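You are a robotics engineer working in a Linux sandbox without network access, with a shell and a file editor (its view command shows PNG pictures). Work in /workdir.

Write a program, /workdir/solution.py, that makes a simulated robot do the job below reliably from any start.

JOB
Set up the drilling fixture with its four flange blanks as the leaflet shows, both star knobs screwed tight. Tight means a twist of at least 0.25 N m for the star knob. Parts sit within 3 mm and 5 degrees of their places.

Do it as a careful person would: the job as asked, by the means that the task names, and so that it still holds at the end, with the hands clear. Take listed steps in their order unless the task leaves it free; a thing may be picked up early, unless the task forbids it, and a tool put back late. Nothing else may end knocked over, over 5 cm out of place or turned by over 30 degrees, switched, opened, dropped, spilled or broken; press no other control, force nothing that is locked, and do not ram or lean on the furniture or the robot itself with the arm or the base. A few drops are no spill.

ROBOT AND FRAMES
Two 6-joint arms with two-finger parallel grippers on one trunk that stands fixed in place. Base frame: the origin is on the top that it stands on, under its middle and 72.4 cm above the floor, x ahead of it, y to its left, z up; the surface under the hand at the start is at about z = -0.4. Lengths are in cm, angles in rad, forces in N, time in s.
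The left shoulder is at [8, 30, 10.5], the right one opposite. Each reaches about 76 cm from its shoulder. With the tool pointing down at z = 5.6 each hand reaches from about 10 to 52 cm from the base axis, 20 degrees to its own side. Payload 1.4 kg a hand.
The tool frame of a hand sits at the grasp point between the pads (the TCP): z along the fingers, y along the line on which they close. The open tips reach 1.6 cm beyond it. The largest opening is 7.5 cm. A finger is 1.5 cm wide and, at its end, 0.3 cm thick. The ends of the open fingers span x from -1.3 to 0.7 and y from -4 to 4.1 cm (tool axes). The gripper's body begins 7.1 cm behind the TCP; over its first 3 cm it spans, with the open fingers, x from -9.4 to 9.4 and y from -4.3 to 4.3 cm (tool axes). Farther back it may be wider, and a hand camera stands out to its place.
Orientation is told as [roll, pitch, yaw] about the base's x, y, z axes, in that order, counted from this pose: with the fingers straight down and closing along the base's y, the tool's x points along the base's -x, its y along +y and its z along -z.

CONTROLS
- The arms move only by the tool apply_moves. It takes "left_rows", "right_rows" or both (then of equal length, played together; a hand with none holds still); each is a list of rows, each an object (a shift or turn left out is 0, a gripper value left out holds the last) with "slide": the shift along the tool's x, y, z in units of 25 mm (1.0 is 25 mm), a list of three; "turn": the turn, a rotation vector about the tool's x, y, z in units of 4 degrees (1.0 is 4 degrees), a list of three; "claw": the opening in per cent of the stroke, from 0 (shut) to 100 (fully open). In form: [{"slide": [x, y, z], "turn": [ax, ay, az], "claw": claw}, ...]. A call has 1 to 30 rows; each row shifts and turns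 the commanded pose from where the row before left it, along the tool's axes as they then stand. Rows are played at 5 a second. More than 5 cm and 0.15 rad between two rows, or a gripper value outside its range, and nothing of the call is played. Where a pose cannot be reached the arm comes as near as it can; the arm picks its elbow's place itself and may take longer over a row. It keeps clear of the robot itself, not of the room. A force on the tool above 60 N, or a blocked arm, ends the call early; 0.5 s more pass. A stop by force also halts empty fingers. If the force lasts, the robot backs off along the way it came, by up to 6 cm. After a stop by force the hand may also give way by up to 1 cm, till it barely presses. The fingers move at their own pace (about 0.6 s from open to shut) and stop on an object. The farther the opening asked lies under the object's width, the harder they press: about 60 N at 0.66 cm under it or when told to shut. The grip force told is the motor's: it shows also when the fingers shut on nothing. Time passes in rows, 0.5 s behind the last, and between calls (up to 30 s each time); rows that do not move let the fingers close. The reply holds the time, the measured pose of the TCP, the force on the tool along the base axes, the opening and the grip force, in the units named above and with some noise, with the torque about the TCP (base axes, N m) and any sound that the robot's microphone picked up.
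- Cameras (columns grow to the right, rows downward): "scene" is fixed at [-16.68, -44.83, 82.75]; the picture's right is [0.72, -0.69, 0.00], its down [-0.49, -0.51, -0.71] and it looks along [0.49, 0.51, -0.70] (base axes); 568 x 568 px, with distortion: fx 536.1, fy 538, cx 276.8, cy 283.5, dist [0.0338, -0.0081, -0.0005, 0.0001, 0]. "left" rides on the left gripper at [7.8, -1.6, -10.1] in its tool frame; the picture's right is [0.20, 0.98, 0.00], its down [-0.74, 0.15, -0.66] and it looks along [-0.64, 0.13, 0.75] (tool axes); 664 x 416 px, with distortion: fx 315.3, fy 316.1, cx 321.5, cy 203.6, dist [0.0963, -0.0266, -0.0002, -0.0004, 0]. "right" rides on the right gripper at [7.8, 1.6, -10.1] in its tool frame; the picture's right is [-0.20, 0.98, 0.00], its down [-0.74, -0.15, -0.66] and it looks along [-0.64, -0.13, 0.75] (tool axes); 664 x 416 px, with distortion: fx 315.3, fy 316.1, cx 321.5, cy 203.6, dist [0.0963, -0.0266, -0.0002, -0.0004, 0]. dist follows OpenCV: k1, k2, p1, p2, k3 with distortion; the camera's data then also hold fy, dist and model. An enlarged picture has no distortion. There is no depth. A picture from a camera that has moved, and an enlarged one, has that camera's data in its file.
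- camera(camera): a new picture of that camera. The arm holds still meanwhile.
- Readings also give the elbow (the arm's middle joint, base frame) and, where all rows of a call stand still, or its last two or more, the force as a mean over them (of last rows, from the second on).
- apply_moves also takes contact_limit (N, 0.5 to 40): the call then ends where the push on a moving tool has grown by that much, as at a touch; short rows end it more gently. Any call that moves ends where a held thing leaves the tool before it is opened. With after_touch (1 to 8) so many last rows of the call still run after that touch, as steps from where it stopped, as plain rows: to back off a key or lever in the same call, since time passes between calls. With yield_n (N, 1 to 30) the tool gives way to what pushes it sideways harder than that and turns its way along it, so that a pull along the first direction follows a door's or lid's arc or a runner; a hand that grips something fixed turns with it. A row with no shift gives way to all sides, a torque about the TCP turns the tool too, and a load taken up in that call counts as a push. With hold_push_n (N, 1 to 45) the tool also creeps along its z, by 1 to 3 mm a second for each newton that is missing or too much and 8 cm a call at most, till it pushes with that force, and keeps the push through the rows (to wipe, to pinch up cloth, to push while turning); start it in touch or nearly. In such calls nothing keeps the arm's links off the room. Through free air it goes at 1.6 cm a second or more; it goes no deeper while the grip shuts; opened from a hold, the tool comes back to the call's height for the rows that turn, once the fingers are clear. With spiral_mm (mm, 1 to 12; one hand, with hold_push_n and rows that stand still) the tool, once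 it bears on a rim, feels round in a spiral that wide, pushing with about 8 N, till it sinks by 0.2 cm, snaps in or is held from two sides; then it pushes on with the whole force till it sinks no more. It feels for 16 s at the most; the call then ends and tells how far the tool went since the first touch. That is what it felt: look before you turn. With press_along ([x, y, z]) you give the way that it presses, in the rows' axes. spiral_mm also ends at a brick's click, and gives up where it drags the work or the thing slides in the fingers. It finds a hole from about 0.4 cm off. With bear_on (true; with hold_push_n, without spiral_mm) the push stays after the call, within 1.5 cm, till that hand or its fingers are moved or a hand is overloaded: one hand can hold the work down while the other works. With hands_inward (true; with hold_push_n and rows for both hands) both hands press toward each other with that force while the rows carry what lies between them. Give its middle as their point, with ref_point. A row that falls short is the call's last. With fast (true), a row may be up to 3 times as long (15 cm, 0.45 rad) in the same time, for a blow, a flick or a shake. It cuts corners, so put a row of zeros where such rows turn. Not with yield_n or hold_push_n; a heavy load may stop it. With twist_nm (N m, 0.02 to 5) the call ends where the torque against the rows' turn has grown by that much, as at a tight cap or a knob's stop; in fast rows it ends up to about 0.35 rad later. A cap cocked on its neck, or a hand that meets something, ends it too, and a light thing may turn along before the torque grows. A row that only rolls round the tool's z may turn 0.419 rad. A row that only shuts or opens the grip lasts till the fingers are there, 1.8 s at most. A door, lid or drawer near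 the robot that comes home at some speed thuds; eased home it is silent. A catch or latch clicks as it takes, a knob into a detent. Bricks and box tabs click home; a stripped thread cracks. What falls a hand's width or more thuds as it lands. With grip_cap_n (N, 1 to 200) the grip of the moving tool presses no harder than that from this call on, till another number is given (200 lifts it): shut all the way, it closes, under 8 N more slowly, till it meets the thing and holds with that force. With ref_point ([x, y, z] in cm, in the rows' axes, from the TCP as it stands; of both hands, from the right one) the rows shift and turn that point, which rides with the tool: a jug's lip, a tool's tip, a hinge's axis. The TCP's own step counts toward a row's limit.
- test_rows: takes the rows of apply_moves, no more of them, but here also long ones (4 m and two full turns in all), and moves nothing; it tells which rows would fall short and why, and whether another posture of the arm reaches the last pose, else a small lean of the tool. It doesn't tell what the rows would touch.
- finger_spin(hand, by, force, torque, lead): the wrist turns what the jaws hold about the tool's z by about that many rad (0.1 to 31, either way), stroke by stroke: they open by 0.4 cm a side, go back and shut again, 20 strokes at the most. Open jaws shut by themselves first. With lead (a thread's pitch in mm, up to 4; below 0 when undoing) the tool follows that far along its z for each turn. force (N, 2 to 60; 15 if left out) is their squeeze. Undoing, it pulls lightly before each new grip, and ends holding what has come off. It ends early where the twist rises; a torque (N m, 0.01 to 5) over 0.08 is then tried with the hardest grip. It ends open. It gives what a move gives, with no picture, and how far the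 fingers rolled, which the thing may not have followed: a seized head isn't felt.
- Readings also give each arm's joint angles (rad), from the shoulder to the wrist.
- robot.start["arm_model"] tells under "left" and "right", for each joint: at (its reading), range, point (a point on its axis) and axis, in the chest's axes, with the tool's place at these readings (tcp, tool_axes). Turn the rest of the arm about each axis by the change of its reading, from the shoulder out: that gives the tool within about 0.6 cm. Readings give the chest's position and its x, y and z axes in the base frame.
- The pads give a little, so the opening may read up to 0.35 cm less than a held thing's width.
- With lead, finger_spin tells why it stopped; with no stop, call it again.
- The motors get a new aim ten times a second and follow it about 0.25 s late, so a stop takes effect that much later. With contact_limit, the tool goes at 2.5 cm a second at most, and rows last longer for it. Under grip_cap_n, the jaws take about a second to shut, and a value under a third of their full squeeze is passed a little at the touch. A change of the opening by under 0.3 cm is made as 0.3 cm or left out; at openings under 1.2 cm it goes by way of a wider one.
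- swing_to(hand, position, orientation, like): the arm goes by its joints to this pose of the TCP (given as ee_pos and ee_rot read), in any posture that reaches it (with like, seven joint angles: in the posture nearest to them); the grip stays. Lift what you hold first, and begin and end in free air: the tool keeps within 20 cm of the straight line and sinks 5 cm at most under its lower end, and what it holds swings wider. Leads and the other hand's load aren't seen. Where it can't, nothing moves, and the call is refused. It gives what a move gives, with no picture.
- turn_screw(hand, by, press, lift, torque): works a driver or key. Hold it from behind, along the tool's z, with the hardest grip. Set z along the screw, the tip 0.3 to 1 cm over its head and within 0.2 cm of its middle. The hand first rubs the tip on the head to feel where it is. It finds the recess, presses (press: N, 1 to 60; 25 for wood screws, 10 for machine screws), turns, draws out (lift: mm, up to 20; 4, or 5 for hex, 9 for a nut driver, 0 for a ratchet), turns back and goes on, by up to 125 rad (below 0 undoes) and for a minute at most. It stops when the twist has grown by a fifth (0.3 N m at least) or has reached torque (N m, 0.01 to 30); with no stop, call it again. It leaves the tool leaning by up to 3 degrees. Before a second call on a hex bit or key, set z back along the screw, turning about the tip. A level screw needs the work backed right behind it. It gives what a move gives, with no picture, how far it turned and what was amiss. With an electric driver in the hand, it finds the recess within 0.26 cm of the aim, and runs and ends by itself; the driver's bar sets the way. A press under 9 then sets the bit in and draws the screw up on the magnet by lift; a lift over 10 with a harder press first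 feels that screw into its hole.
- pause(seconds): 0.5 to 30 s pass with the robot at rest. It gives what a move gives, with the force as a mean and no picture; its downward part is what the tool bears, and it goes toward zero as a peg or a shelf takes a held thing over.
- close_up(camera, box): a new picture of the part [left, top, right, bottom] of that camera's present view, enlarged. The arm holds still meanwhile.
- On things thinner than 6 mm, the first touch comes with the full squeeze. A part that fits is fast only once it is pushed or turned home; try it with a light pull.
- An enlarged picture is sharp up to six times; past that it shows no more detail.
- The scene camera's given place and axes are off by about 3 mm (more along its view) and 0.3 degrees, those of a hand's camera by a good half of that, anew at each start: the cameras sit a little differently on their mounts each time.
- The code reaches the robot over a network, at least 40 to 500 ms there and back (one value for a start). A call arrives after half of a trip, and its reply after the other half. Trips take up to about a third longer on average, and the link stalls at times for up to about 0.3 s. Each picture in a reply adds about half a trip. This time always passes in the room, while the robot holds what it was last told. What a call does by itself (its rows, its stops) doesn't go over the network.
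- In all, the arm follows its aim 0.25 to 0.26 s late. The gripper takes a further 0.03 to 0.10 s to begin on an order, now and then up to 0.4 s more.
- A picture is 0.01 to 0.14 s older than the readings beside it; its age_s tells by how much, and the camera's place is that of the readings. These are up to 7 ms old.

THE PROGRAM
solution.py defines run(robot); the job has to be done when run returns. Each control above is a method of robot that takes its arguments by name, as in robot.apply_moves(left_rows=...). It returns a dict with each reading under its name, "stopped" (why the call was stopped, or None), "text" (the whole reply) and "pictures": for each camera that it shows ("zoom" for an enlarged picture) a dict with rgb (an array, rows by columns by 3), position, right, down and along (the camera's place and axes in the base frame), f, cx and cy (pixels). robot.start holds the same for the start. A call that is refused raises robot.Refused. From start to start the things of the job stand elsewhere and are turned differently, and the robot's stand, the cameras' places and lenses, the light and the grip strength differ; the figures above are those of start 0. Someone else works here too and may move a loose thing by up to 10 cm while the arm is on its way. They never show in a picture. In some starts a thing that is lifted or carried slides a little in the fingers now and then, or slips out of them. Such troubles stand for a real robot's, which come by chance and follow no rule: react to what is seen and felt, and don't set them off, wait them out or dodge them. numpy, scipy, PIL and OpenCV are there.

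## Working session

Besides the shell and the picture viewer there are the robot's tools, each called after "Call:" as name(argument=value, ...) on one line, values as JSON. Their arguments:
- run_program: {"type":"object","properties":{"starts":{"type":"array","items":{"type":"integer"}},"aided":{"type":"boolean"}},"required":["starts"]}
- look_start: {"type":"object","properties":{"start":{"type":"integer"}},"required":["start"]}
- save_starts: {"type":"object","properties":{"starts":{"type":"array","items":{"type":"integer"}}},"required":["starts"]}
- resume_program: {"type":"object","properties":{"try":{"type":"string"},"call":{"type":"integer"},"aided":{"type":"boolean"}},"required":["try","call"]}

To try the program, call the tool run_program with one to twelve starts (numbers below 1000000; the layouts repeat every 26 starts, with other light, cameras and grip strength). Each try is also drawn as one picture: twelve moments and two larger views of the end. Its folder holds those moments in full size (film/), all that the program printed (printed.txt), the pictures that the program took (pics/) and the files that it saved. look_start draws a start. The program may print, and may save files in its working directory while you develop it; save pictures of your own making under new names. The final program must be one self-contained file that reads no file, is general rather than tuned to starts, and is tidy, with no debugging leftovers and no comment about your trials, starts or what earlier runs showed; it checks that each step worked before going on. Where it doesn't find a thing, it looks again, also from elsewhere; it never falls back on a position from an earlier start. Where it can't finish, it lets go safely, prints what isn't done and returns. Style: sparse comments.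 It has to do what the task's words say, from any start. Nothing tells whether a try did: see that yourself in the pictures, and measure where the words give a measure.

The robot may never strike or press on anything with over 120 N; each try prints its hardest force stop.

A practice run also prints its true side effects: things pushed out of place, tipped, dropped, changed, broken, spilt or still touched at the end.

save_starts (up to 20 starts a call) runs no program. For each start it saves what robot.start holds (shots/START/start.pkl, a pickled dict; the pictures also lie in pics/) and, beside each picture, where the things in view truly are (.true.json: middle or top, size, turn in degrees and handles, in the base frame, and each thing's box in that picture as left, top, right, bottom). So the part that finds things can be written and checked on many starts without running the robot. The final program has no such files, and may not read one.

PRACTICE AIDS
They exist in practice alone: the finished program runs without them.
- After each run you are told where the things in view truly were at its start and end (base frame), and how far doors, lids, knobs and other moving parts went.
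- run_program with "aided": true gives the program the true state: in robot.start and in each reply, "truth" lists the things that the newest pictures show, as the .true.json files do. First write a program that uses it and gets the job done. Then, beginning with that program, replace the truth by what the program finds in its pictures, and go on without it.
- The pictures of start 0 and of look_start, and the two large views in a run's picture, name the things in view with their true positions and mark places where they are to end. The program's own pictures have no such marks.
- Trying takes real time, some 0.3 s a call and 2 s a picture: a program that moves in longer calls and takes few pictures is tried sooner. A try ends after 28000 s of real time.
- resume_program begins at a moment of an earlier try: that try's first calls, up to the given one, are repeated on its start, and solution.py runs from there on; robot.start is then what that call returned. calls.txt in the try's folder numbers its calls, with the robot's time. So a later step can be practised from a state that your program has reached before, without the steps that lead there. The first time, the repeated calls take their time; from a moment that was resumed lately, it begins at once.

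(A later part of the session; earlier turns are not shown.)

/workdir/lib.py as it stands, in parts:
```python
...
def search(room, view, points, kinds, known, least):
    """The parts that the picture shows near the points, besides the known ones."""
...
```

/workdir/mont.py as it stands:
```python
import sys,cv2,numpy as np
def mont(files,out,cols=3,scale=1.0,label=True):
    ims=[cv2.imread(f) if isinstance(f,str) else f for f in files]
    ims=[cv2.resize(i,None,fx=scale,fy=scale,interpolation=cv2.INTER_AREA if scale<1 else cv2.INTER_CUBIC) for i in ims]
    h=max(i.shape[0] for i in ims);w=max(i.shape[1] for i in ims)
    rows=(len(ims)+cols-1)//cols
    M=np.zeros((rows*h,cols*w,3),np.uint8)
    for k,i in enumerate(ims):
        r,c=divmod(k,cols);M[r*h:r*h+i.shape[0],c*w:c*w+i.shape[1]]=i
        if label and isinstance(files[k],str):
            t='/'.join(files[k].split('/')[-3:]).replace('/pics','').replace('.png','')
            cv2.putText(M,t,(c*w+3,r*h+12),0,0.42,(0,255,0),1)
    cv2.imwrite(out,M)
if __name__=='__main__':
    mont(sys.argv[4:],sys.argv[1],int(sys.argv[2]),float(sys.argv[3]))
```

Call:
run_program(starts=[156,158,159,160,161,163,165,166,167,168,170,173], aided=false)

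```text
start 156: the program ran to its end; ended at 1440 s after 808 calls; force stops 0; side effects: none; picture: runs/036_start156/film.png
truly, at the start (base frame, cm): locating pin middle [50.4, 10.5, 1.4], turned 160.0 degrees; flange blank middle [11.5, -0.6, 0.7], turned 161.0 degrees; locating pin middle [30.3, 31.0, 1.4], turned -128.0 degrees; flange blank middle [28.1, -28.5, 0.7], turned 54.0 degrees; locating pin middle [36.5, 26.2, 1.4], turned -31.0 degrees; flange blank middle [14.0, 18.2, 0.7], turned 75.0 degrees; locating pin middle [14.1, 35.1, 1.4], turned 143.0 degrees; flange blank middle [25.5, -12.8, 0.7], turned -48.0 degrees; tooling ball middle [44.4, 55.7, 2.2], turned 151.0 degrees; brass setting puck middle [46.8, -4.1, 1.5], turned -139.0 degrees; lift spring middle [43.8, 25.1, 1.1], turned -43.0 degrees; bridge clamp middle [45.1, -29.0, 0.5], turned 86.0 degrees; thick washer middle [57.3, 35.8, 0.0], turned -159.0 degrees; lift spring middle [27.1, 38.0, 1.1], turned 179.0 degrees; bridge clamp middle [7.8, -10.9, 0.5], turned 112.0 degrees; thick washer middle [19.0, 24.2, 0.0], turned 125.0 degrees
truly, at the end (base frame, cm): locating pin middle [31.7, 18.1, 2.2], turned 161.0 degrees; flange blank middle [40.6, 16.2, 3.9], turned -109.0 degrees; flange blank middle [37.6, 2.6, 3.9], turned 89.0 degrees; locating pin middle [28.7, 4.5, 2.2], turned 13.0 degrees; flange blank middle [28.7, 4.5, 3.9], turned 60.0 degrees; locating pin middle [40.6, 16.2, 2.2], turned -128.0 degrees; flange blank middle [31.7, 18.2, 3.9], turned -3.0 degrees; tooling ball middle [30.3, 11.3, 3.0], turned 91.0 degrees; brass setting puck middle [39.0, 9.4, 2.3], turned -137.0 degrees; lift spring middle [33.1, 3.4, 3.3], turned -88.0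 degrees; bridge clamp middle [33.2, 3.6, 5.3], turned -13.0 degrees; thick washer middle [33.2, 3.5, 6.6], turned 172.0 degrees; lift spring middle [36.1, 17.2, 3.3], turned 151.0 degrees; bridge clamp middle [36.1, 17.2, 5.3], turned 167.0 degrees; thick washer middle [36.1, 17.2, 6.6], turned 78.0 degrees; star knob middle [33.1, 3.5, 8.2], turned -6.0 degrees
A star knob is tight at 0.55 N m.
A star knob is tight at 0.62 N m.

start 158: the program ran to its end; ended at 1474 s after 833 calls; force stops 0; side effects: none; picture: runs/036_start158/film.png
truly, at the start (base frame, cm): locating pin middle [41.7, 50.3, 1.7], turned 62.0 degrees; flange blank middle [15.0, -12.1, 0.9], turned 110.0 degrees; locating pin middle [24.4, 5.9, 1.7], turned -72.0 degrees; flange blank middle [33.4, -11.1, 0.9], turned -116.0 degrees; locating pin middle [36.2, 39.1, 1.7], turned -125.0 degrees; flange blank middle [15.3, 3.1, 0.9], turned 132.0 degrees; locating pin middle [40.9, 27.2, 1.7], turned 12.0 degrees; flange blank middle [19.4, -23.0, 0.9], turned -161.0 degrees; tooling ball middle [53.2, 20.1, 2.4], turned 165.0 degrees; lift spring middle [61.8, 24.9, 1.4], turned -42.0 degrees; bridge clamp middle [28.6, -37.2, 0.8], turned 143.0 degrees; thick washer middle [26.5, 20.1, 0.2], turned -35.0 degrees; lift spring middle [30.7, 43.7, 1.4], turned -48.0 degrees; bridge clamp middle [50.0, -5.8, 0.8], turned 88.0 degrees; thick washer middle [36.6, 52.1, 0.2], turned 79.0 degrees; star knob middle [27.8, 35.8, 1.0], turned -36.0 degrees
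truly, at the end (base frame, cm): locating pin middle [32.6, 1.7, 2.5], turned 16.0 degrees; flange blank middle [35.8, 15.4, 4.1], turned 170.0 degrees; flange blank middle [41.4, -0.3, 4.1], turned -133.0 degrees; locating pin middle [35.8, 15.4, 2.5], turned -154.0 degrees; flange blank middle [44.6, 13.3, 4.1], turned -138.0 degrees; locating pin middle [44.5, 13.3, 2.5], turned 26.0 degrees; flange blank middle [32.6, 1.7, 4.1], turned 94.0 degrees; tooling ball middle [34.2, 8.5, 3.2], turned 147.0 degrees; brass setting puck middle [43.0, 6.5, 2.6], turned 18.0 degrees; lift spring middle [37.0, 0.7, 3.6], turned -100.0 degrees; bridge clamp middle [37.1, 0.8, 5.6], turned 167.0 degrees; thick washer middle [36.9, 0.7, 6.9], turned -22.0 degrees; lift spring middle [40.2, 14.4, 3.6], turned -107.0 degrees; bridge clamp middle [40.2, 14.4, 5.6], turned -13.0 degrees; thick washer middle [40.2, 14.4, 6.9], turned 35.0 degrees; star knob middle [37.0, 0.7, 8.5], turned -93.0 degrees
A star knob is tight at 0.60 N m.
A star knob is tight at 0.59 N m.

start 159: the program ran to its end; ended at 1594 s after 867 calls; force stops 0; side effects: none; picture: runs/036_start159/film.png
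truly, at the start (base frame, cm): locating pin middle [5.4, 13.5, 1.5], turned -35.0 degrees; flange blank middle [26.9, -47.3, 0.8], turned -8.0 degrees; locating pin middle [16.2, 24.5, 1.5], turned 120.0 degrees; flange blank middle [42.4, -55.3, 0.8], turned 156.0 degrees; locating pin middle [28.2, 8.4, 1.5], turned -77.0 degrees; flange blank middle [38.9, -44.6, 0.8], turned 6.0 degrees; locating pin middle [46.9, 27.1, 1.3], turned 97.0 degrees; flange blank middle [14.3, -24.1, 0.8], turned 118.0 degrees; tooling ball middle [40.0, 3.8, 2.3], turned -37.0 degrees; brass setting puck middle [23.5, -23.6, 1.0], turned -81.0 degrees; lift spring middle [27.1, 13.8, 1.3], turned 151.0 degrees; bridge clamp middle [55.9, -42.8, 1.2], turned 33.0 degrees; thick washer middle [35.2, 3.5, 0.1], turned 171.0 degrees; lift spring middle [16.9, -11.5, 1.3], turned 51.0 degrees; bridge clamp middle [49.4, -21.6, 0.6], turned 86.0 degrees; star knob middle [48.5, 19.3, 0.9], turned -38.0 degrees
truly, at the end (base frame, cm): locating pin middle [29.4, -8.0, 2.3], turned -158.0 degrees; flange blank middle [31.4, -21.8, 4.0], turned 52.0 degrees; flange blank middle [40.3, -20.5, 4.0], turned 175.0 degrees; flange blank middle [29.4, -8.0, 4.0], turned 49.0 degrees; locating pin middle [38.3, -6.7, 2.3], turned 35.0 degrees; flange blank middle [38.3, -6.6, 4.0], turned 149.0 degrees; tooling ball middle [30.4, -14.9, 3.1], turned -38.0 degrees; brass setting puck middle [39.3, -13.6, 2.4], turned 163.0 degrees; lift spring middle [35.9, -21.1, 3.5], turned 110.0 degrees; bridge clamp middle [35.8, -21.1, 5.4], turned 8.0 degrees; thick washer middle [36.0, -21.2, 6.8], turned 143.0 degrees; lift spring middle [33.8, -7.3, 3.5], turned 8.0 degrees; bridge clamp middle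 [33.9, -7.2, 5.4], turned 8.0 degrees; thick washer middle [33.8, -7.4, 6.8], turned -168.0 degrees; star knob middle [33.8, -7.3, 8.4], turned -86.0 degrees; star knob middle [35.9, -21.2, 8.4], turned -116.0 degrees
Trying again: the right hand does not get there
Trying again: the pin has moved
Trying again: the left hand does not get there
Trying again: the puck does not show between the fingers
A star knob is tight at 0.59 N m.
A star knob is tight at 0.58 N m.

start 160: the program ran to its end; ended at 41 s after 28 calls; force stops 0; side effects: none; picture: runs/036_start160/film.png
truly, at the start (base frame, cm): locating pin middle [50.6, 14.0, 1.2], turned 129.0 degrees; flange blank middle [49.6, -6.8, 0.5], turned 123.0 degrees; locating pin middle [29.5, 37.3, 1.2], turned -109.0 degrees; flange blank middle [23.6, -14.8, 0.5], turned 9.0 degrees; locating pin middle [24.9, 31.6, 1.2], turned 179.0 degrees; flange blank middle [17.1, -6.2, 0.5], turned -23.0 degrees; locating pin middle [18.4, 14.5, 1.2], turned -178.0 degrees; flange blank middle [32.2, -26.2, 0.5], turned -135.0 degrees; tooling ball middle [51.2, 23.9, 2.0], turned -177.0 degrees; brass setting puck middle [30.1, 22.8, 1.3], turned -96.0 degrees; lift spring middle [20.8, 43.3, 0.9], turned 134.0 degrees; bridge clamp middle [8.9, -2.9, 0.3], turned 77.0 degrees; thick washer middle [36.9, 48.7, -0.2], turned 163.0 degrees; lift spring middle [47.3, 5.5, 0.9], turned 33.0 degrees; bridge clamp middle [54.8, -20.9, 0.3], turned -24.0 degrees; thick washer middle [51.5, 28.7, -0.2], turned -79.0 degrees
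truly, at the end (base frame, cm): locating pin middle [50.6, 14.0, 1.2], turned 129.0 degrees; flange blank middle [49.6, -6.8, 0.5], turned 123.0 degrees; locating pin middle [29.5, 37.3, 1.2], turned -109.0 degrees; flange blank middle [23.6, -14.8, 0.5], turned 9.0 degrees; locating pin middle [24.9, 31.6, 1.2], turned 179.0 degrees; flange blank middle [17.1, -6.2, 0.5], turned -23.0 degrees; locating pin middle [18.4, 14.5, 1.2], turned -178.0 degrees; tooling ball middle [51.2, 23.9, 2.0], turned -177.0 degrees; brass setting puck middle [30.1, 22.8, 1.3], turned -96.0 degrees; lift spring middle [20.8, 43.3, 0.9], turned 134.0 degrees; bridge clamp middle [8.9, -2.9, 0.3], turned 77.0 degrees; thick washer middle [36.9, 48.7, -0.2], turned 163.0 degrees; lift spring middle [47.3, 5.5, 0.9], turned 33.0 degrees; bridge clamp middle [54.8, -20.9, 0.3], turned -24.0 degrees; thick washer middle [51.5, 28.7, -0.2], turned -79.0 degrees; star knob middle [30.9, 53.6, 0.6], turned -71.0 degrees
Stopped: the fixture plate is not in sight.
Not done: fit 4 x pin, fit 1 x ball, fit 1 x puck, fit 2 x spring, fit 4 x flange, fit 2 x clamp, fit 2 x washer, fit 2 x knob, tighten 2 x knob

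start 161: the program ran to its end; ended at 1740 s after 829 calls; force stops 0; side effects: none; picture: runs/036_start161/film.png
truly, at the start (base frame, cm): flange blank middle [4.0, -49.9, 0.7], turned 62.0 degrees; locating pin middle [38.3, 3.0, 1.2], turned -127.0 degrees; flange blank middle [16.4, -46.1, 0.7], turned -159.0 degrees; locating pin middle [48.0, -9.4, 1.4], turned -172.0 degrees; flange blank middle [23.0, -37.2, 0.7], turned -101.0 degrees; locating pin middle [27.0, 12.1, 1.1], turned 141.0 degrees; flange blank middle [46.9, -23.1, 0.7], turned 94.0 degrees; tooling ball middle [43.9, -1.5, 2.2], turned -162.0 degrees; brass setting puck middle [39.6, -27.6, 1.5], turned -83.0 degrees; lift spring middle [58.6, 5.6, 1.1], turned 117.0 degrees; bridge clamp middle [42.2, -55.0, 0.5], turned -154.0 degrees; thick washer middle [50.8, 1.5, 0.0], turned 127.0 degrees; lift spring middle [27.3, 7.2, 1.1], turned 7.0 degrees; bridge clamp middle [26.3, -58.8, 0.5], turned 21.0 degrees; thick washer middle [20.1, -0.9, 0.0], turned 29.0 degrees; star knob middle [42.3, 30.6, 0.8], turned 22.0 degrees
truly, at the end (base frame, cm): flange blank middle [26.9, -7.2, 3.9], turned 153.0 degrees; flange blank middle [34.5, -22.0, 3.9], turned -55.0 degrees; flange blank middle [35.9, -8.1, 3.9], turned -45.0 degrees; flange blank middle [25.5, -21.1, 3.9], turned 49.0 degrees; tooling ball middle [26.3, -14.1, 3.0], turned -179.0 degrees; brass setting puck middle [35.2, -15.1, 2.3], turned -42.0 degrees; lift spring middle [31.5, -7.7, 3.3], turned 103.0 degrees; bridge clamp middle [30.1, -21.6, 5.3], turned 174.0 degrees; thick washer middle [31.4, -7.6, 6.6], turned 139.0 degrees; lift spring middle [30.0, -21.5, 3.3], turned -35.0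 degrees; bridge clamp middle [31.4, -7.6, 5.3], turned -6.0 degrees; thick washer middle [30.1, -21.6, 6.6], turned -44.0 degrees; star knob middle [30.0, -21.6, 8.2], turned 70.0 degrees; star knob middle [31.4, -7.7, 8.2], turned -50.0 degrees; clamp rest middle [37.4, -42.5, 0.2], turned -96.0 degrees
A star knob is tight at 0.55 N m.
A star knob is tight at 0.65 N m.

start 163: the program ran to its end; ended at 1657 s after 839 calls; force stops 0; side effects: none; picture: runs/036_start163/film.png
truly, at the start (base frame, cm): locating pin middle [46.7, 4.2, 1.3], turned -94.0 degrees; flange blank middle [20.1, -14.2, 0.9], turned -112.0 degrees; locating pin middle [25.1, 16.3, 1.6], turned -9.0 degrees; flange blank middle [24.5, -37.0, 0.9], turned 116.0 degrees; locating pin middle [27.5, 5.4, 1.3], turned 152.0 degrees; flange blank middle [52.2, -19.8, 0.9], turned 11.0 degrees; locating pin middle [47.8, 0.5, 1.6], turned 58.0 degrees; flange blank middle [36.6, -40.5, 0.9], turned 176.0 degrees; tooling ball middle [9.6, 11.4, 2.4], turned -111.0 degrees; brass setting puck middle [44.6, 37.0, 1.7], turned 102.0 degrees; lift spring middle [11.5, 16.1, 1.3], turned 61.0 degrees; bridge clamp middle [27.7, -28.3, 0.7], turned -8.0 degrees; bridge clamp middle [31.0, -49.7, 0.7], turned -90.0 degrees; thick washer middle [54.0, -8.8, 0.2], turned 72.0 degrees; star knob middle [14.4, 0.0, 1.0], turned 162.0 degrees; star knob middle [57.1, 24.9, 1.0], turned 147.0 degrees
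truly, at the end (base frame, cm): flange blank middle [31.9, -4.6, 4.1], turned -35.0 degrees; flange blank middle [41.7, -18.0, 4.1], turned 174.0 degrees; flange blank middle [32.7, -18.6, 4.1], turned -7.0 degrees; flange blank middle [40.8, -4.0, 4.1], turned -124.0 degrees; tooling ball middle [32.3, -11.5, 3.2], turned -141.0 degrees; brass setting puck middle [41.3, -11.0, 2.5], turned 56.0 degrees; lift spring middle [37.2, -18.3, 3.5], turned -5.0 degrees; bridge clamp middle [36.3, -4.3, 5.5], turned 4.0 degrees; thick washer middle [36.4, -4.3, 6.8], turned -20.0 degrees; lift spring middle [36.5, -4.3, 3.5], turned 159.0 degrees; bridge clamp middle [37.3, -18.3, 5.5], turned 4.0 degrees; thick washer middle [37.2, -18.2, 6.8], turned 57.0 degrees; star knob middle [37.2, -18.3, 8.4], turned 72.0 degrees; star knob middle [36.4, -4.3, 8.4], turned 102.0 degrees; clamp rest middle [47.9, -37.7, 0.4], turned -87.0 degrees
Trying again: the left arm fell short (stopped in row 9 (left hand): the held thing left the tool; the commanded pose is now the measured one)
Trying again: the right hand was held up (stopped in row 3 (right hand): the held thing left the tool; the commanded pose is now the measured one)
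A star knob is tight at 0.53 N m.
A star knob is tight at 0.55 N m.

start 165: the program ran to its end; ended at 1684 s after 836 calls; force stops 0; side effects: none; picture: runs/036_start165/film.png
truly, at the start (base frame, cm): locating pin middle [31.5, 26.1, 1.0], turned -24.0 degrees; flange blank middle [-1.1, -17.9, 0.2], turned 28.0 degrees; locating pin middle [36.3, 34.5, 1.0], turned 68.0 degrees; flange blank middle [17.3, -18.1, 0.2], turned -27.0 degrees; locating pin middle [43.0, 56.0, 1.0], turned -1.0 degrees; flange blank middle [21.6, 22.3, 0.2], turned -30.0 degrees; locating pin middle [51.9, 16.6, 1.0], turned -123.0 degrees; flange blank middle [15.0, -7.8, 0.2], turned -45.0 degrees; tooling ball middle [57.8, 20.8, 1.7], turned 55.0 degrees; brass setting puck middle [35.5, 27.6, 0.4], turned -102.0 degrees; lift spring middle [20.9, 9.2, 0.7], turned -17.0 degrees; bridge clamp middle [26.9, -33.5, 0.1], turned -119.0 degrees; thick washer middle [28.4, 45.4, -0.5], turned 14.0 degrees; lift spring middle [58.5, 27.3, 0.7], turned -39.0 degrees; bridge clamp middle [29.5, -19.7, 0.1], turned -112.0 degrees; thick washer middle [18.0, 2.2, -0.5], turned -86.0 degrees
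truly, at the end (base frame, cm): flange blank middle [30.3, 0.3, 3.4], turned -30.0 degrees; locating pin middle [30.3, 0.3, 1.8], turned 151.0 degrees; flange blank middle [33.2, 14.1, 3.4], turned 35.0 degrees; locating pin middle [39.1, -1.6, 1.8], turned -15.0 degrees; flange blank middle [42.1, 12.1, 3.4], turned -105.0 degrees; locating pin middle [33.2, 14.0, 1.8], turned -125.0 degrees; flange blank middle [39.1, -1.6, 3.4], turned -73.0 degrees; tooling ball middle [31.8, 7.1, 2.5], turned 23.0 degrees; brass setting puck middle [40.6, 5.2, 1.9], turned 162.0 degrees; lift spring middle [37.7, 13.0, 2.9], turned 73.0 degrees; bridge clamp middle [34.6, -0.7, 4.9], turned 168.0 degrees; thick washer middle [37.7, 13.0, 6.2], turned -32.0 degrees; lift spring middle [34.8, -0.7, 2.9], turned -83.0 degrees; bridge clamp middle [37.7, 13.1, 4.9], turned -13.0 degrees; thick washer middle [34.7, -0.6, 6.2], turned -42.0 degrees; star knob middle [37.7, 13.0, 7.8], turned 107.0 degrees
Trying again: the left arm fell short (stopped in row 4 (left hand): the held thing left the tool; the commanded pose is now the measured one)
Trying again: the left hand was held up (stopped in row 3 (left hand): the held thing left the tool; the commanded pose is now the measured one)
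A star knob is tight at 0.59 N m.
A star knob is tight at 0.54 N m.

start 166: the program ran to its end; ended at 1692 s after 781 calls; force stops 0; side effects: none; picture: runs/036_start166/film.png
truly, at the start (base frame, cm): locating pin middle [45.1, 27.8, 1.1], turned 103.0 degrees; flange blank middle [30.0, -37.8, 0.3], turned 22.0 degrees; locating pin middle [22.0, -9.7, 0.8], turned -21.0 degrees; flange blank middle [12.6, -47.0, 0.3], turned -146.0 degrees; locating pin middle [31.7, 4.6, 1.1], turned 103.0 degrees; flange blank middle [16.9, -12.5, 0.3], turned 95.0 degrees; locating pin middle [47.9, -1.5, 1.1], turned 170.0 degrees; flange blank middle [24.2, -21.8, 0.3], turned 7.0 degrees; tooling ball middle [11.0, 0.2, 1.8], turned -65.0 degrees; brass setting puck middle [36.9, 32.5, 1.2], turned -22.0 degrees; lift spring middle [17.8, 9.7, 0.8], turned -154.0 degrees; bridge clamp middle [51.7, -49.1, 0.2], turned 157.0 degrees; thick washer middle [21.9, -2.8, -0.4], turned 5.0 degrees; lift spring middle [15.6, -3.0, 0.8], turned 19.0 degrees; bridge clamp middle [37.4, -31.9, 0.2], turned -81.0 degrees; thick washer middle [49.8, -14.0, -0.4], turned 95.0 degrees
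truly, at the end (base frame, cm): locating pin middle [30.4, -6.8, 1.9], turned -19.0 degrees; flange blank middle [30.4, -6.8, 3.5], turned 53.0 degrees; flange blank middle [42.1, -18.6, 3.5], turned -83.0 degrees; flange blank middle [33.3, -20.5, 3.5], turned 51.0 degrees; flange blank middle [39.2, -4.9, 3.5], turned 33.0 degrees; tooling ball middle [31.9, -13.6, 2.6], turned -126.0 degrees; brass setting puck middle [40.7, -11.8, 2.0], turned -94.0 degrees; lift spring middle [34.9, -5.8, 3.0], turned 161.0 degrees; bridge clamp middle [37.8, -19.5, 5.0], turned -168.0 degrees; thick washer middle [37.7, -19.6, 6.3], turned -68.0 degrees; lift spring middle [37.7, -19.6, 3.0], turned -38.0 degrees; bridge clamp middle [34.8, -5.8, 5.0], turned 12.0 degrees; thick washer middle [34.9, -5.9, 6.3], turned 50.0 degrees; star knob middle [34.8, -5.8, 7.9], turned 115.0 degrees; star knob middle [37.7, -19.5, 7.9], turned 163.0 degrees; clamp rest middle [51.1, -37.1, -0.2], turned -78.0 degrees
Trying again: the right hand was held up (stopped in row 6 (right hand): the held thing left the tool; the commanded pose is now the measured one)
A star knob is tight at 0.59 N m.
A star knob is tight at 0.62 N m.

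start 167: the program ran to its end; ended at 1527 s after 799 calls; force stops 0; side effects: none; picture: runs/036_start167/film.png
truly, at the start (base frame, cm): locating pin middle [21.6, 19.3, 1.3], turned -110.0 degrees; flange blank middle [24.7, -43.0, 0.5], turned 173.0 degrees; locating pin middle [48.3, -31.3, 1.3], turned -71.0 degrees; flange blank middle [32.1, -44.3, 0.5], turned -92.0 degrees; locating pin middle [49.4, 3.0, 1.3], turned -78.0 degrees; flange blank middle [15.4, -29.7, 0.5], turned -33.0 degrees; locating pin middle [23.2, -5.8, 1.3], turned 9.0 degrees; flange blank middle [18.7, -57.3, 0.5], turned -150.0 degrees; tooling ball middle [45.2, -24.5, 2.0], turned 41.0 degrees; brass setting puck middle [17.1, 12.5, 1.4], turned -54.0 degrees; lift spring middle [46.4, -18.1, 1.0], turned 35.0 degrees; bridge clamp middle [11.7, -51.0, 0.4], turned 87.0 degrees; thick washer middle [28.3, 4.8, -0.2], turned -92.0 degrees; lift spring middle [10.0, -16.3, 1.0], turned -50.0 degrees; bridge clamp middle [59.3, -55.8, 0.4], turned -113.0 degrees; star knob middle [13.4, 3.6, 0.6], turned 15.0 degrees
truly, at the end (base frame, cm): flange blank middle [37.4, -31.5, 3.7], turned 173.0 degrees; flange blank middle [37.5, -17.5, 3.7], turned -18.0 degrees; flange blank middle [28.4, -17.4, 3.7], turned 131.0 degrees; flange blank middle [28.4, -31.4, 3.7], turned -90.0 degrees; tooling ball middle [28.4, -24.4, 2.8], turned 39.0 degrees; brass setting puck middle [37.4, -24.5, 2.2], turned -116.0 degrees; bridge clamp middle [32.9, -31.5, 5.2], turned 179.0 degrees; lift spring middle [32.9, -17.5, 3.2], turned -64.0 degrees; bridge clamp middle [33.0, -17.4, 5.2], turned -1.0 degrees; thick washer middle [33.0, -17.5, 6.5], turned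 133.0 degrees; star knob middle [32.9, -31.4, 8.1], turned -97.0 degrees; star knob middle [33.0, -17.4, 8.1], turned 27.0 degrees
Trying again: the spring cannot be set down as it is held
Trying again: the right hand was held up (stopped in row 3 (right hand): the held thing left the tool; the commanded pose is now the measured one)
Trying again: the right hand does not get there
A star knob is tight at 0.60 N m.
A star knob is tight at 0.57 N m.

start 168: the program ran to its end; ended at 1631 s after 865 calls; force stops 0; side effects: none; picture: runs/036_start168/film.png
truly, at the start (base frame, cm): locating pin middle [47.7, -3.5, 1.0], turned 82.0 degrees; flange blank middle [20.2, -10.5, 0.6], turned -34.0 degrees; locating pin middle [41.5, 4.9, 1.3], turned 165.0 degrees; flange blank middle [31.7, -43.1, 0.6], turned 127.0 degrees; locating pin middle [5.1, -8.5, 1.3], turned -150.0 degrees; flange blank middle [23.7, -24.8, 0.6], turned -123.0 degrees; locating pin middle [48.5, 16.2, 1.3], turned -99.0 degrees; flange blank middle [50.1, -10.9, 0.6], turned 178.0 degrees; tooling ball middle [14.3, 5.5, 2.1], turned -118.0 degrees; brass setting puck middle [28.6, 6.8, 1.4], turned -152.0 degrees; lift spring middle [11.3, -16.6, 1.0], turned 51.0 degrees; bridge clamp middle [49.0, -31.2, 0.6], turned -47.0 degrees; thick washer middle [21.3, 9.4, -0.1], turned 169.0 degrees; lift spring middle [52.3, -1.5, 1.0], turned -7.0 degrees; bridge clamp middle [17.0, -46.2, 0.4], turned -158.0 degrees; thick washer middle [20.0, 17.9, -0.1], turned 90.0 degrees
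truly, at the end (base frame, cm): 
Trying again: the flange is not where it was
Trying again: the right hand was held up (stopped in row 7 (right hand): the held thing left the tool; the commanded pose is now the measured one)
A star knob is tight at 0.56 N m.
A star knob is tight at 0.58 N m.

start 170: the program ran to its end; ended at 1486 s after 753 calls; force stops 0; side effects: none; picture: runs/036_start170/film.png
truly, at the start (base frame, cm): locating pin middle [11.7, 6.3, 1.4], turned 66.0 degrees; flange blank middle [4.8, -51.2, 0.6], turned -133.0 degrees; locating pin middle [21.9, 9.1, 1.4], turned -80.0 degrees; flange blank middle [11.9, -42.0, 0.6], turned 18.0 degrees; locating pin middle [18.3, -15.0, 1.4], turned 89.0 degrees; flange blank middle [20.5, -53.8, 0.6], turned -169.0 degrees; locating pin middle [42.6, -30.1, 1.4], turned -82.0 degrees; flange blank middle [15.4, -65.5, 0.6], turned -56.0 degrees; tooling ball middle [47.6, 17.2, 2.1], turned 10.0 degrees; brass setting puck middle [23.1, 1.2, 1.5], turned 24.0 degrees; lift spring middle [16.5, -24.4, 1.1], turned 27.0 degrees; bridge clamp middle [43.8, -51.6, 0.5], turned 77.0 degrees; thick washer middle [43.0, -14.6, -0.1], turned -88.0 degrees; lift spring middle [32.7, 17.3, 1.1], turned -69.0 degrees; bridge clamp middle [56.9, -58.2, 0.5], turned -173.0 degrees; thick washer middle [5.8, 14.6, -0.1], turned -22.0 degrees
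truly, at the end (base frame, cm): flange blank middle [32.9, -36.6, 3.8], turned -73.0 degrees; flange blank middle [34.1, -22.7, 3.8], turned -5.0 degrees; flange blank middle [24.0, -35.8, 3.8], turned -109.0 degrees; flange blank middle [25.2, -21.9, 3.8], turned 20.0 degrees; tooling ball middle [24.6, -28.9, 2.9], turned -51.0 degrees; brass setting puck middle [33.5, -29.6, 2.3], turned -37.0 degrees; lift spring middle [28.4, -36.2, 3.3], turned 60.0 degrees; bridge clamp middle [28.5, -36.2, 5.3], turned 175.0 degrees; thick washer middle [28.4, -36.2, 6.6], turned -103.0 degrees; bridge clamp middle [29.8, -22.2, 5.3], turned 175.0 degrees; star knob middle [28.5, -36.2, 8.2], turned 38.0 degrees; star knob middle [29.7, -22.3, 8.2], turned 26.0 degrees; clamp rest middle [36.2, -56.9, 0.1], turned -95.0 degrees
A star knob is tight at 0.54 N m.
A star knob is tight at 0.58 N m.

start 173: the program ran to its end; ended at 1525 s after 846 calls; force stops 0; side effects: none; picture: runs/036_start173/film.png
truly, at the start (base frame, cm): locating pin middle [24.5, 1.4, 0.9], turned 27.0 degrees; flange blank middle [38.0, -36.8, 0.1], turned 101.0 degrees; locating pin middle [23.1, -10.8, 0.9], turned -32.0 degrees; flange blank middle [39.1, -49.2, 0.1], turned -146.0 degrees; locating pin middle [42.0, 4.1, 0.6], turned 25.0 degrees; flange blank middle [46.8, -42.9, 0.1], turned 16.0 degrees; locating pin middle [43.1, 22.7, 0.6], turned 10.0 degrees; flange blank middle [22.3, -20.9, 0.1], turned 11.0 degrees; tooling ball middle [45.1, 17.9, 1.6], turned 27.0 degrees; brass setting puck middle [53.1, -6.9, 1.0], turned -91.0 degrees; lift spring middle [38.5, -30.4, 0.6], turned -27.0 degrees; bridge clamp middle [57.2, -51.6, 0.0], turned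 -172.0 degrees; thick washer middle [22.5, 1.1, -0.6], turned 114.0 degrees; lift spring middle [12.6, -13.1, 0.6], turned 19.0 degrees; bridge clamp middle [52.8, -26.4, 0.0], turned -145.0 degrees; thick washer middle [22.3, 15.4, -0.6], turned -153.0 degrees
truly, at the end (base frame, cm): flange blank middle [45.4, -18.9, 3.3], turned 102.0 degrees; flange blank middle [36.7, -21.2, 3.3], turned -101.0 degrees; flange blank middle [42.0, -5.4, 3.3], turned 95.0 degrees; locating pin middle [42.0, -5.4, 1.7], turned 34.0 degrees; flange blank middle [33.2, -7.6, 3.3], turned -2.0 degrees; tooling ball middle [34.9, -14.4, 2.4], turned -18.0 degrees; brass setting puck middle [43.7, -12.2, 1.8], turned -90.0 degrees; lift spring middle [37.6, -6.5, 2.8], turned -55.0 degrees; bridge clamp middle [41.1, -20.1, 4.8], turned -166.0 degrees; thick washer middle [41.0, -20.0, 6.1], turned 68.0 degrees; lift spring middle [41.1, -20.1, 2.8], turned -74.0 degrees; bridge clamp middle [37.5, -6.5, 4.8], turned -166.0 degrees; thick washer middle [37.6, -6.6, 6.1], turned -170.0 degrees; star knob middle [41.1, -20.1, 7.7], turned -26.0 degrees; star knob middle [37.6, -6.5, 7.7], turned -124.0 degrees; clamp rest middle [55.0, -36.3, -0.4], turned -73.0 degrees
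A star knob is tight at 0.67 N m.
A star knob is tight at 0.52 N m.
```

View /workdir/runs/036_start160/film.png

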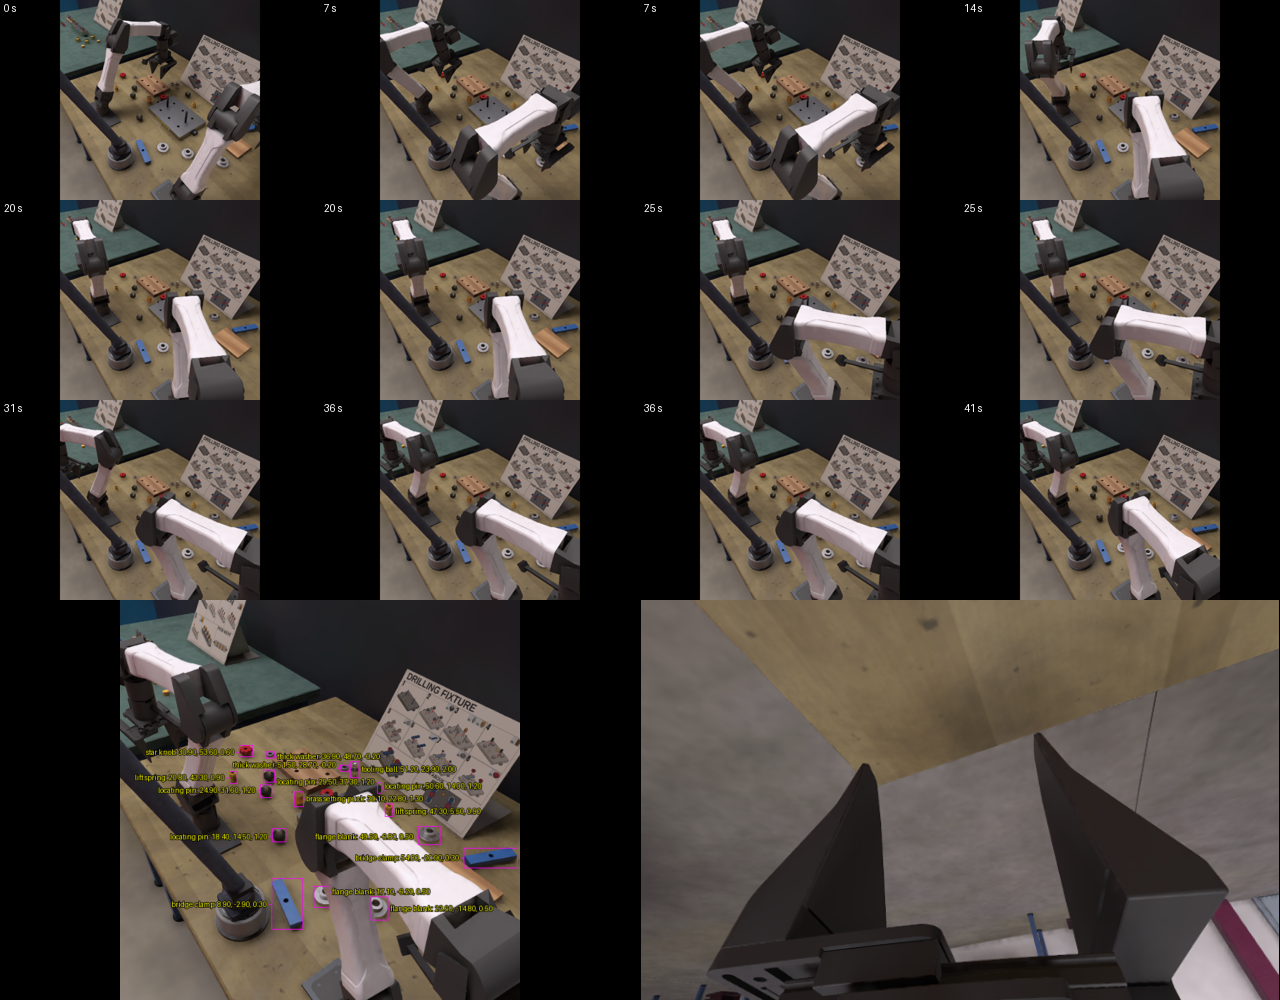

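```bash
cd /workdir; ls runs/036_start160/pics | grep png; cat runs/036_start160/calls.txt | tr '\n' ';'; cat src/65_find.py
```

```text
000_left.png
000_right.png
000_scene.png
009_zoom.png
010_zoom.png
011_zoom.png
012_zoom.png
016_zoom.png
017_zoom.png
019_zoom.png
020_zoom.png
024_zoom.png
025_zoom.png
026_zoom.png
027_zoom.png
031_zoom.png
032_zoom.png
033_zoom.png
034_zoom.png
1 0.9 s swing_to;2 3.4 s apply_moves;3 4.4 s swing_to;4 6.9 s apply_moves;5 9.8 s apply_moves;6 14.3 s apply_moves;7 14.5 s close_up;8 16.5 s close_up;9 16.9 s close_up;10 17.2 s close_up;11 19.5 s apply_moves;12 22.8 s apply_moves;13 23.0 s close_up;14 25.1 s close_up;15 25.5 s close_up;16 25.8 s close_up;17 28.7 s apply_moves;18 30.8 s apply_moves;19 31.0 s close_up;20 33.1 s close_up;21 33.5 s close_up;22 33.8 s close_up;23 36.1 s apply_moves;24 38.1 s apply_moves;25 38.4 s close_up;26 40.2 s close_up;27 40.6 s close_up;28 41.0 s close_up;

# ---------------------------------------------------------------- finding the furniture

def turned_onto(view, things):
    """The camera's pose, turned so that the edges of the things fall on those in the picture."""
    wide = View(np.zeros((1200, 1200, 1), np.uint8), view.f, (600, 600), view.pose)
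    found = [(pose, outline(wide, solid, pose, others))
             for _, _, solid, pose, others in staged(wide, view.pose, things)]
    points = np.vstack([apply(inverse(view.pose) @ pose, edges[0]) for pose, edges in found]).astype(np.float32)
    normals = doubled(np.vstack([edges[2] for _, edges in found])).astype(np.float32)
    field, best = view.edge_field(3), []
    for roll in np.arange(-9, 9.1, 1.5):
        turns = Rotation.from_rotvec(np.array(list(itertools.product(*[np.arange(-9, 9.1, 0.9)] * 2, [roll]))) * DEG)
        scores = (sample(field, view.pixels(points @ turns.as_matrix())) * normals).sum((1, 2))
        best.append((scores.max(), turns[int(scores.argmax())].as_matrix()))
    return view.pose @ frame(R=max(best, key=lambda pair: pair[0])[1])


def locate_camera(view, things, covers, sigma):
    """Fits the camera's pose to the things in its picture, from further starts while the fit is poor."""
    def fitted(start, span, least=0.0):
        fit = fit_edges(lambda x: staged(view, nudged(start, x), things, covers),
                        np.maximum(sigma, least * np.repeat([1, 0.04], 3)), span * view.f)
        fit.camera = nudged(start, fit.x)
        fit.merit = fit.score * fit.count / (fit.count + 5) - 0.04 * norm(difference(view.pose, fit.camera) / sigma)
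        return fit

    def starts():
        yield view.pose, 0.04
        yield turned_onto(view, things), 0.025
        for shift in np.vstack([np.zeros(3), np.eye(3), -np.eye(3)]) * 1.5:
            sight = things[0].pose[:3, 3] - best.camera[:3, 3]
            yield frame(best.camera[:3, 3] + shift, turn_onto(sight, sight - shift) @ best.camera[:3, :3]), 0.04

    best = fitted(view.pose, 0.015)
    for start, span in itertools.takewhile(lambda _: best.merit < (0.66 if len(things) < 4 else 0.57), starts()):
        best = max(best, fitted(start, span, 1.0), key=lambda fit: fit.merit + 0.03 * (fit is best))
    return best


def sweep(view, solid, origin, xs, ys, turns, keep=10):
    """The poses, out of a grid round the origin, in which the solid matches the picture best."""
    field, found = view.edge_field(1.6), []
    bands = np.array_split(ys, int(np.ptp(ys) / 25) + 1)
    for R, band in itertools.product(turns, bands):
        spots = apply(origin, [(x, y, 0) for x in xs for y in band])
        pose = frame(spots.mean(0), origin[:3, :3] @ R)
        points, along = solid.edges(apply(inverse(pose), view.pose[:3, 3]))
        points, along = (v[::len(points) // 70 + 1] @ pose[:3, :3].T for v in (points, along))
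        tangents = view.project(pose[:3, 3] + points + 0.01 * along) - view.project(pose[:3, 3] + points)
        uv = view.pixels(np.float32(apply(inverse(view.pose), spots))[:, None] + np.float32(points @ view.pose[:3, :3]))
        scores = -sample(field, uv).reshape(len(spots), -1) @ doubled(unit(tangents)).ravel()
        scores /= view.shows(uv).sum(1) + 0.4 * len(points)
        found.append((scores.max(), frame(spots[scores.argmax()], pose[:3, :3])))
    return [pose for _, pose in sorted(found, key=lambda pair: -pair[0])[:keep]]


def slid(pose, x):
    """The pose shifted by the first three values and turned about the vertical by the fourth."""
    return frame(pose[:3, 3] + x[:3], about(2, x[3]) @ pose[:3, :3])


def settle_on_table(views, make, pose, height_doubt, span=4):
    fit = fit_edges(lambda x: [item for view in views for item in staged(view, view.pose, make(slid(pose, x)))],
                    [1, 1, height_doubt, 0.06], span)
    return fit, slid(pose, fit.x)


def find_plate(rig, whole):
    guesses = sweep(whole, PLATE, frame([0, 0, rig.room.level + PLATE_HEIGHT]), np.arange(20, 52, 0.7),
                    np.arange(-44, 44, 0.7), about(2, np.arange(-180, 0, 4) * DEG))
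    tried = [settle_on_table([whole], fixture, pose, 0.6) for pose in guesses]
    for _, pose in sorted(tried, key=lambda pair: -pair[0].score * pair[0].count / (pair[0].count + 100))[:3]:
        fit, pose = settle_on_table([rig.overlook(pose[:3, 3], 17)], fixture, pose, 1.0, 6)
        if fit.score > 0.5 and fit.count > 120:
            return pose
    return None


def find_leaflet(room, view):
    origin = room.plate @ frame([0, 0, -PLATE_HEIGHT])
    guesses = sweep(view, LEAFLET, origin, np.arange(-22, 22, 0.8), np.arange(13, 36, 0.7),
                    about(2, np.arange(-30, 31, 2.5) * DEG) @ about(0, LEAFLET_SLOPE))
    tried = [settle_on_table([view], lambda at: [Thing('leaflet', at, LEAFLET)], pose, 0.1) for pose in guesses]
    _, pose = max(tried, key=lambda pair: pair[0].score * pair[0].count / (pair[0].count + 60))
    return Thing('leaflet', pose, LEAFLET)


def find_board(room, view, solid, side):
    origin = room.plate @ frame([28 * side, 7, -PLATE_HEIGHT])
    guesses = sweep(view.facing(origin[:3, 3], 26, 6), solid, origin, np.arange(-9, 9, 0.6), np.arange(-12, 12, 0.6),
                    about(2, np.arange(-45, 46, 5) * DEG), 4)
    tried = [settle_on_table([view], lambda at: [Thing('board', at, solid)], pose, 0.1, 7) for pose in guesses]
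    fit, pose = max(tried, key=lambda pair: pair[0].weakest * pair[0].count / (pair[0].count + 40))
    return fit.weakest * fit.count / (fit.count + 20), Thing('board', pose, solid)
```

```bash
cd /workdir && cat dev.py | head -60; cat src/58_route.py; cat > t_z.py <<'EOF'
import glob,json,numpy as np
P={}
for f in glob.glob('runs/*/pics/000_scene.json')+glob.glob('shots/*/pics/*scene.json'):
    d=json.load(open(f)); P[tuple(np.round(d['position'],1))]=f
A=np.array(list(P)); print(len(A),A.min(0),A.max(0),A.std(0))
print(json.load(open('runs/036_start160/pics/000_scene.json')))
EOF
python t_z.py
```

```text
import sys;sys.path.insert(0,'/workdir')
from lib import *
from mont import mont
import pickle,time,json,glob,os
np.set_printoptions(precision=3,suppress=True,linewidth=170)
def mkview(p): return View(p['rgb'],p['f'],(p['cx'],p['cy']),camera_pose(p))
def draw(view,items,scale=1,gamma=0.8,col=(0,255,0),text=None):
    im=cv2.resize((255*(view.rgb[...,::-1]/255.)**gamma).astype(np.uint8),None,fx=scale,fy=scale,interpolation=cv2.INTER_CUBIC)
    for it in items:
        _,uv,n=outline(view,it[0],it[1],it[2] if len(it)>2 else ())
        for u in (uv+.5)*scale-.5: cv2.circle(im,tuple(np.round(u*16).astype(int)),12,col,-1,cv2.LINE_AA,4)
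    if text: 
        for i,t in enumerate(text.split('\n')): cv2.putText(im,t,(2,11+12*i),0,.4,(0,0,0),3);cv2.putText(im,t,(2,11+12*i),0,.4,(255,255,255),1)
    return im
def rawview(S):
    K=np.array([[S['f'],0,S['cx']],[0,S['fy'],S['cy']],[0,0,1]]);K2=K.copy();K2[1,1]=K[0,0]
    return View(cv2.undistort(S['rgb'],K,np.array(S['dist']),None,K2),S['f'],(S['cx'],S['cy']),camera_pose(S))
def eepose(r,h): return frame(r[h+'_ee_pos'],Rotation.from_euler('xyz',r[h+'_ee_rot']).as_matrix()@TOOL_DOWN)
class Still:
    """Offline stand-in that crops the start pictures."""
    class Refused(Exception): pass
    def __init__(s,n): s.start=pickle.load(open(f'/workdir/shots/{n}/start.pkl','rb'))
    def close_up(s,camera,box):
        v=rawview(s.start['pictures'][camera]);l,t,r,b=map(int,box)
        return {'pictures':{'zoom':dict(rgb=v.rgb[t:b,l:r],f=v.f,cx=v.centre[0]-l,cy=v.centre[1]-t)}}
def loadview(f):
    p=json.load(open(f[:-3]+'json'));p['rgb']=cv2.imread(f)[...,::-1].copy();return mkview(p)
KIND={'locating pin':'pin','flange blank':'flange','tooling ball':'ball','brass setting puck':'puck','lift spring':'spring','bridge clamp':'clamp','thick washer':'washer','star knob':'knob'}
def logview(e): return View(cv2.imdecode(e['png'],1),e['f'],e['c'],e['pose'],cv2.imdecode(e['free'],0))
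def loadrun(d):
    log=pickle.load(open(d+'/log.pkl','rb'));I=log[0];room=Room();room.plate=I['plate'];room.level=room.plate[2,3]-PLATE_HEIGHT
    room.furniture=fixture(room.plate)+[Thing('leaflet',I['furn'][3],LEAFLET)]+[Thing('board',p,b[0]) for p,b in zip(I['furn'][4:],BOARDS)]
    return room,I,log[1:]
RUNS=[0,1,3,8,13,14,15,17,19,24]
exec(open('/workdir/exp/state.py').read())
def offline(f):
    S=pickle.load(open(f,'rb'))
    if S.get('start') is None: S['start']=pickle.load(open(os.path.dirname(f)+'/survey.pkl','rb'))['start']
    return load_state(SimpleNamespace(),S)
def pic(run,n):
    calls=[int(l.split()[0]) for l in open(f'/workdir/runs/{run}/calls.txt') if 'close_up' in l]
    fs=sorted(glob.glob(f'/workdir/runs/{run}/pics/*_zoom.png'),key=lambda f:int(os.path.basename(f).split('_')[0]))
    return fs[calls.index(n)] if n in calls and calls.index(n)<len(fs) else None
def at(run,n):
    """state at close_up call n: rig, survey, arm that moved last, its view"""
    ks=sorted(int(os.path.basename(f)[1:-4]) for f in glob.glob(f'/workdir/runs/{run}/s[0-9]*.pkl'));k=max([x for x in ks if x<n] or ks[:1])
    S=pickle.load(open(f'/workdir/runs/{run}/s{k}.pkl','rb'));S['start']=pickle.load(open(f'/workdir/runs/{run}/survey.pkl','rb'))['start'];rig,s=load_state(SimpleNamespace(),S)
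    for m in pickle.load(open(f'/workdir/runs/{run}/moves.pkl','rb')):
        if m['n']<n: a=rig.arms[m['arm']=='right'];a.heading=np.clip(a.heading+(m['q1']-m['q0'])/.006,-1,1);a.q=m['q1'];a.opening=m.get('open',4.5);a.bias=0*a.bias
    f=pic(run,n)
    if not f: return rig,s,a,None
    v=loadview(f);v.pose=a.pose()@a.calibration.mount
    return rig,s,a,a.masked(v)


class Router:
    """Finds a way by the joints that keeps clear of everything, by more the farther it is from its ends."""
    LEVERS = np.array([22, 22, 16, 10, 8, 6])

    def __init__(self, arm, goal, shape):
        self.arm, self.shape, self.blocks = arm, shape, arm.room.blocks()
        self.ends = np.array([arm.q, goal])
        self.tips = arm.true.tool(self.ends)[:, :3, 3]
        self.allowed = arm.clearance(self.ends, shape, self.blocks, arm.other.q) - 0.1
        self.is_free = functools.lru_cache(None)(self.check)

    def check(self, a, b, margin):
        joints = np.linspace(a, b, int(abs(np.subtract(a, b)) @ self.LEVERS) + 3)[1:]
        away = np.maximum(cdist(self.arm.true.tool(joints)[:, :3, 3], self.tips) - 2, 0)
        needed = np.minimum((self.allowed + 0.09 * margin * away).min(1), margin)
        return (self.arm.clearance(joints, self.shape, self.blocks, self.arm.other.q) >= needed).all()

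    def passable(self, way, margin):
        return all(self.is_free(a, b, margin) for a, b in zip(way, way[1:]))

    def posture(self, q):
        low = np.maximum(self.arm.true.low + 0.03, [-9, -9, 0.55, -9, -9, -9])
        return tuple(np.clip(q, low, self.arm.true.high - 0.03))

    def retreats(self, q):
        true = self.arm.true
        lifted, room = true.solve(shifted(true.tool(q), np.outer([2, 5], EZ)))
        raised = [q + [0, -up, fold, 0, 0, 0] for up, fold in
                  ((0.06, 0), (0.12, 0), (0.25, 0), (0.4, 0), (0.1, -0.3), (0.45, 0.3), (0.8, 0.6))]
        tucked = [[q[0], -0.1, 1.4, 1.3, 0, q[5]], [q[0], *self.arm.FOLDED[1:]]]
        return [[tuple(q)]] + [[tuple(q), self.posture(r)] for r in [*lifted[room > 0.03], *raised, *tucked]]

    def ways(self):
        """Ways to try and their margins: plain ones first, then those that two growing trees offer."""
        trees, rng = [self.retreats(q) for q in self.ends], self.arm.rig.random
        plain = sorted((a + b[::-1] for a, b in itertools.product(*trees)),
                       key=lambda way: abs(np.diff(way, axis=0)).max(1).sum())
        yield from ((way, margin) for margin in (2.0, 1.2) for way in plain)
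        trees = [[way for way in tree if self.passable(way, 1.0)] for tree in trees]

        def closest(tree, q):
            return min(tree, key=lambda way: abs(np.subtract(way[-1], q)) @ self.LEVERS)

        for tree in trees * 300:
            aim = rng.uniform([min(self.ends[:, 0]) - 0.4, -0.6, 0.9, 0.2, -0.8, -1.9],
                              [max(self.ends[:, 0]) + 0.4, 0.9, 2.4, 1.5, 0.8, 1.9])
            aim[2] -= aim[1]
            way = closest(tree, aim)
            node = self.posture(way[-1] + (aim - way[-1]) * rng.uniform(0.2, 0.9) ** 2)
            if self.is_free(way[-1], node, 1.0):
                tree.append(way + [node])
                yield closest(trees[0], node) + closest(trees[1], node)[::-1], 1.0

    def waypoints(self):
        for way, margin in self.ways():
            if self.passable(way, margin):
                path = [way[0]]
                for node, after in zip(way[1:], way[2:]):
                    if not self.is_free(path[-1], after, margin):
                        path.append(node)
                return np.array(path[1:] + [way[-1]])
        raise Trouble('no free way for the %s arm' % self.arm.name)
93 [ -91.1 -118.1   38.9] [ 80.2 121.7 151.5] [28.24803921 58.00713084 19.37368043]
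{'position': [-18.52, -50.02, 73.53], 'right': [0.8037, -0.5951, 0.0], 'down': [-0.3789, -0.5116, -0.7712], 'along': [0.4589, 0.6198, -0.6366], 'f': 585.7, 'cx': 276.8, 'cy': 283.5, 'fy': 587.8, 'dist': [0.0338, -0.0081, -0.0005, 0.0001, 0], 'model': 'radial', 'age_s': 0.081}
```

```bash
cd /workdir && cat > t_z.py <<'EOF'
import glob,json,re,numpy as np
P={}
for f in glob.glob('runs/*/pics/000_scene.json')+glob.glob('shots/*/pics/*scene.json'):
    d=json.load(open(f)); n=int(re.search(r'(?:start|shots/)(\d+)',f).group(1)); P[n]=(np.round(d['position']).astype(int).tolist(),round(d['f']))
for l in range(26):
    print(l,' '.join('%d:%s'%(n,','.join(map(str,P[n][0]))) for n in sorted(P) if n%26==l))
EOF
python t_z.py
```

```text
0 0:-17,-45,83 26:-3,-49,88 130:-4,-47,89 156:-15,-48,81
1 1:-10,31,96 27:-29,47,122 53:2,-24,109 105:-12,38,90
2 2:-13,-34,99 28:-19,-60,125 132:-55,-52,105 158:-11,-33,100
3 3:-45,72,95 29:-4,38,97 55:1,-93,128 133:-25,55,76 159:-8,37,96
4 4:0,-39,95 30:-6,-32,97 134:-9,-54,76 160:-19,-50,74
5 5:-16,45,80 31:-9,46,85 57:-9,106,56 135:-37,-64,122 161:1,49,87
6 6:-34,27,81 32:-91,69,109 58:-27,24,89 110:-39,61,104
7 7:-20,40,94 33:-23,45,88 59:-17,50,87 163:-26,55,77
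8 8:-37,-50,114 34:-48,-52,105 112:-12,-36,92
9 9:-12,-48,88 35:-23,-33,91 165:-12,-52,85
10 10:-14,63,124 36:-17,-39,146 166:-24,36,91
11 11:-28,51,75 37:-68,-118,130 141:-7,-27,116 167:2,-16,120
12 12:-45,62,112 38:-17,-13,112 168:-8,51,93
13 13:49,92,120 39:-30,-30,76 65:-35,-16,79 117:-36,-24,75
14 14:3,-50,116 40:-11,-41,151 66:-18,-6,150 144:-12,60,75 170:-5,-14,119
15 15:-30,-87,39 41:9,42,101 119:-11,46,88
16 16:-8,-45,88 42:-20,-44,82 120:-1,-39,95
17 17:-6,27,98 43:-22,30,86 173:-59,89,122
18 18:-19,47,68 44:10,36,96 122:-3,33,93
19 19:56,64,95 45:62,122,84 123:51,66,95
20 20:-31,46,79 46:-39,69,107 150:-10,-92,132
21 21:39,105,75 47:-18,-50,88 125:-67,-59,90
22 22:-34,-118,96 48:-40,-109,102 74:-46,102,123 126:-30,31,87
23 23:0,32,95 49:-24,40,71 127:-22,68,102
24 24:71,120,84 50:59,67,94 76:80,104,99
25 25:-21,49,130 51:-13,48,88 129:2,42,99
```

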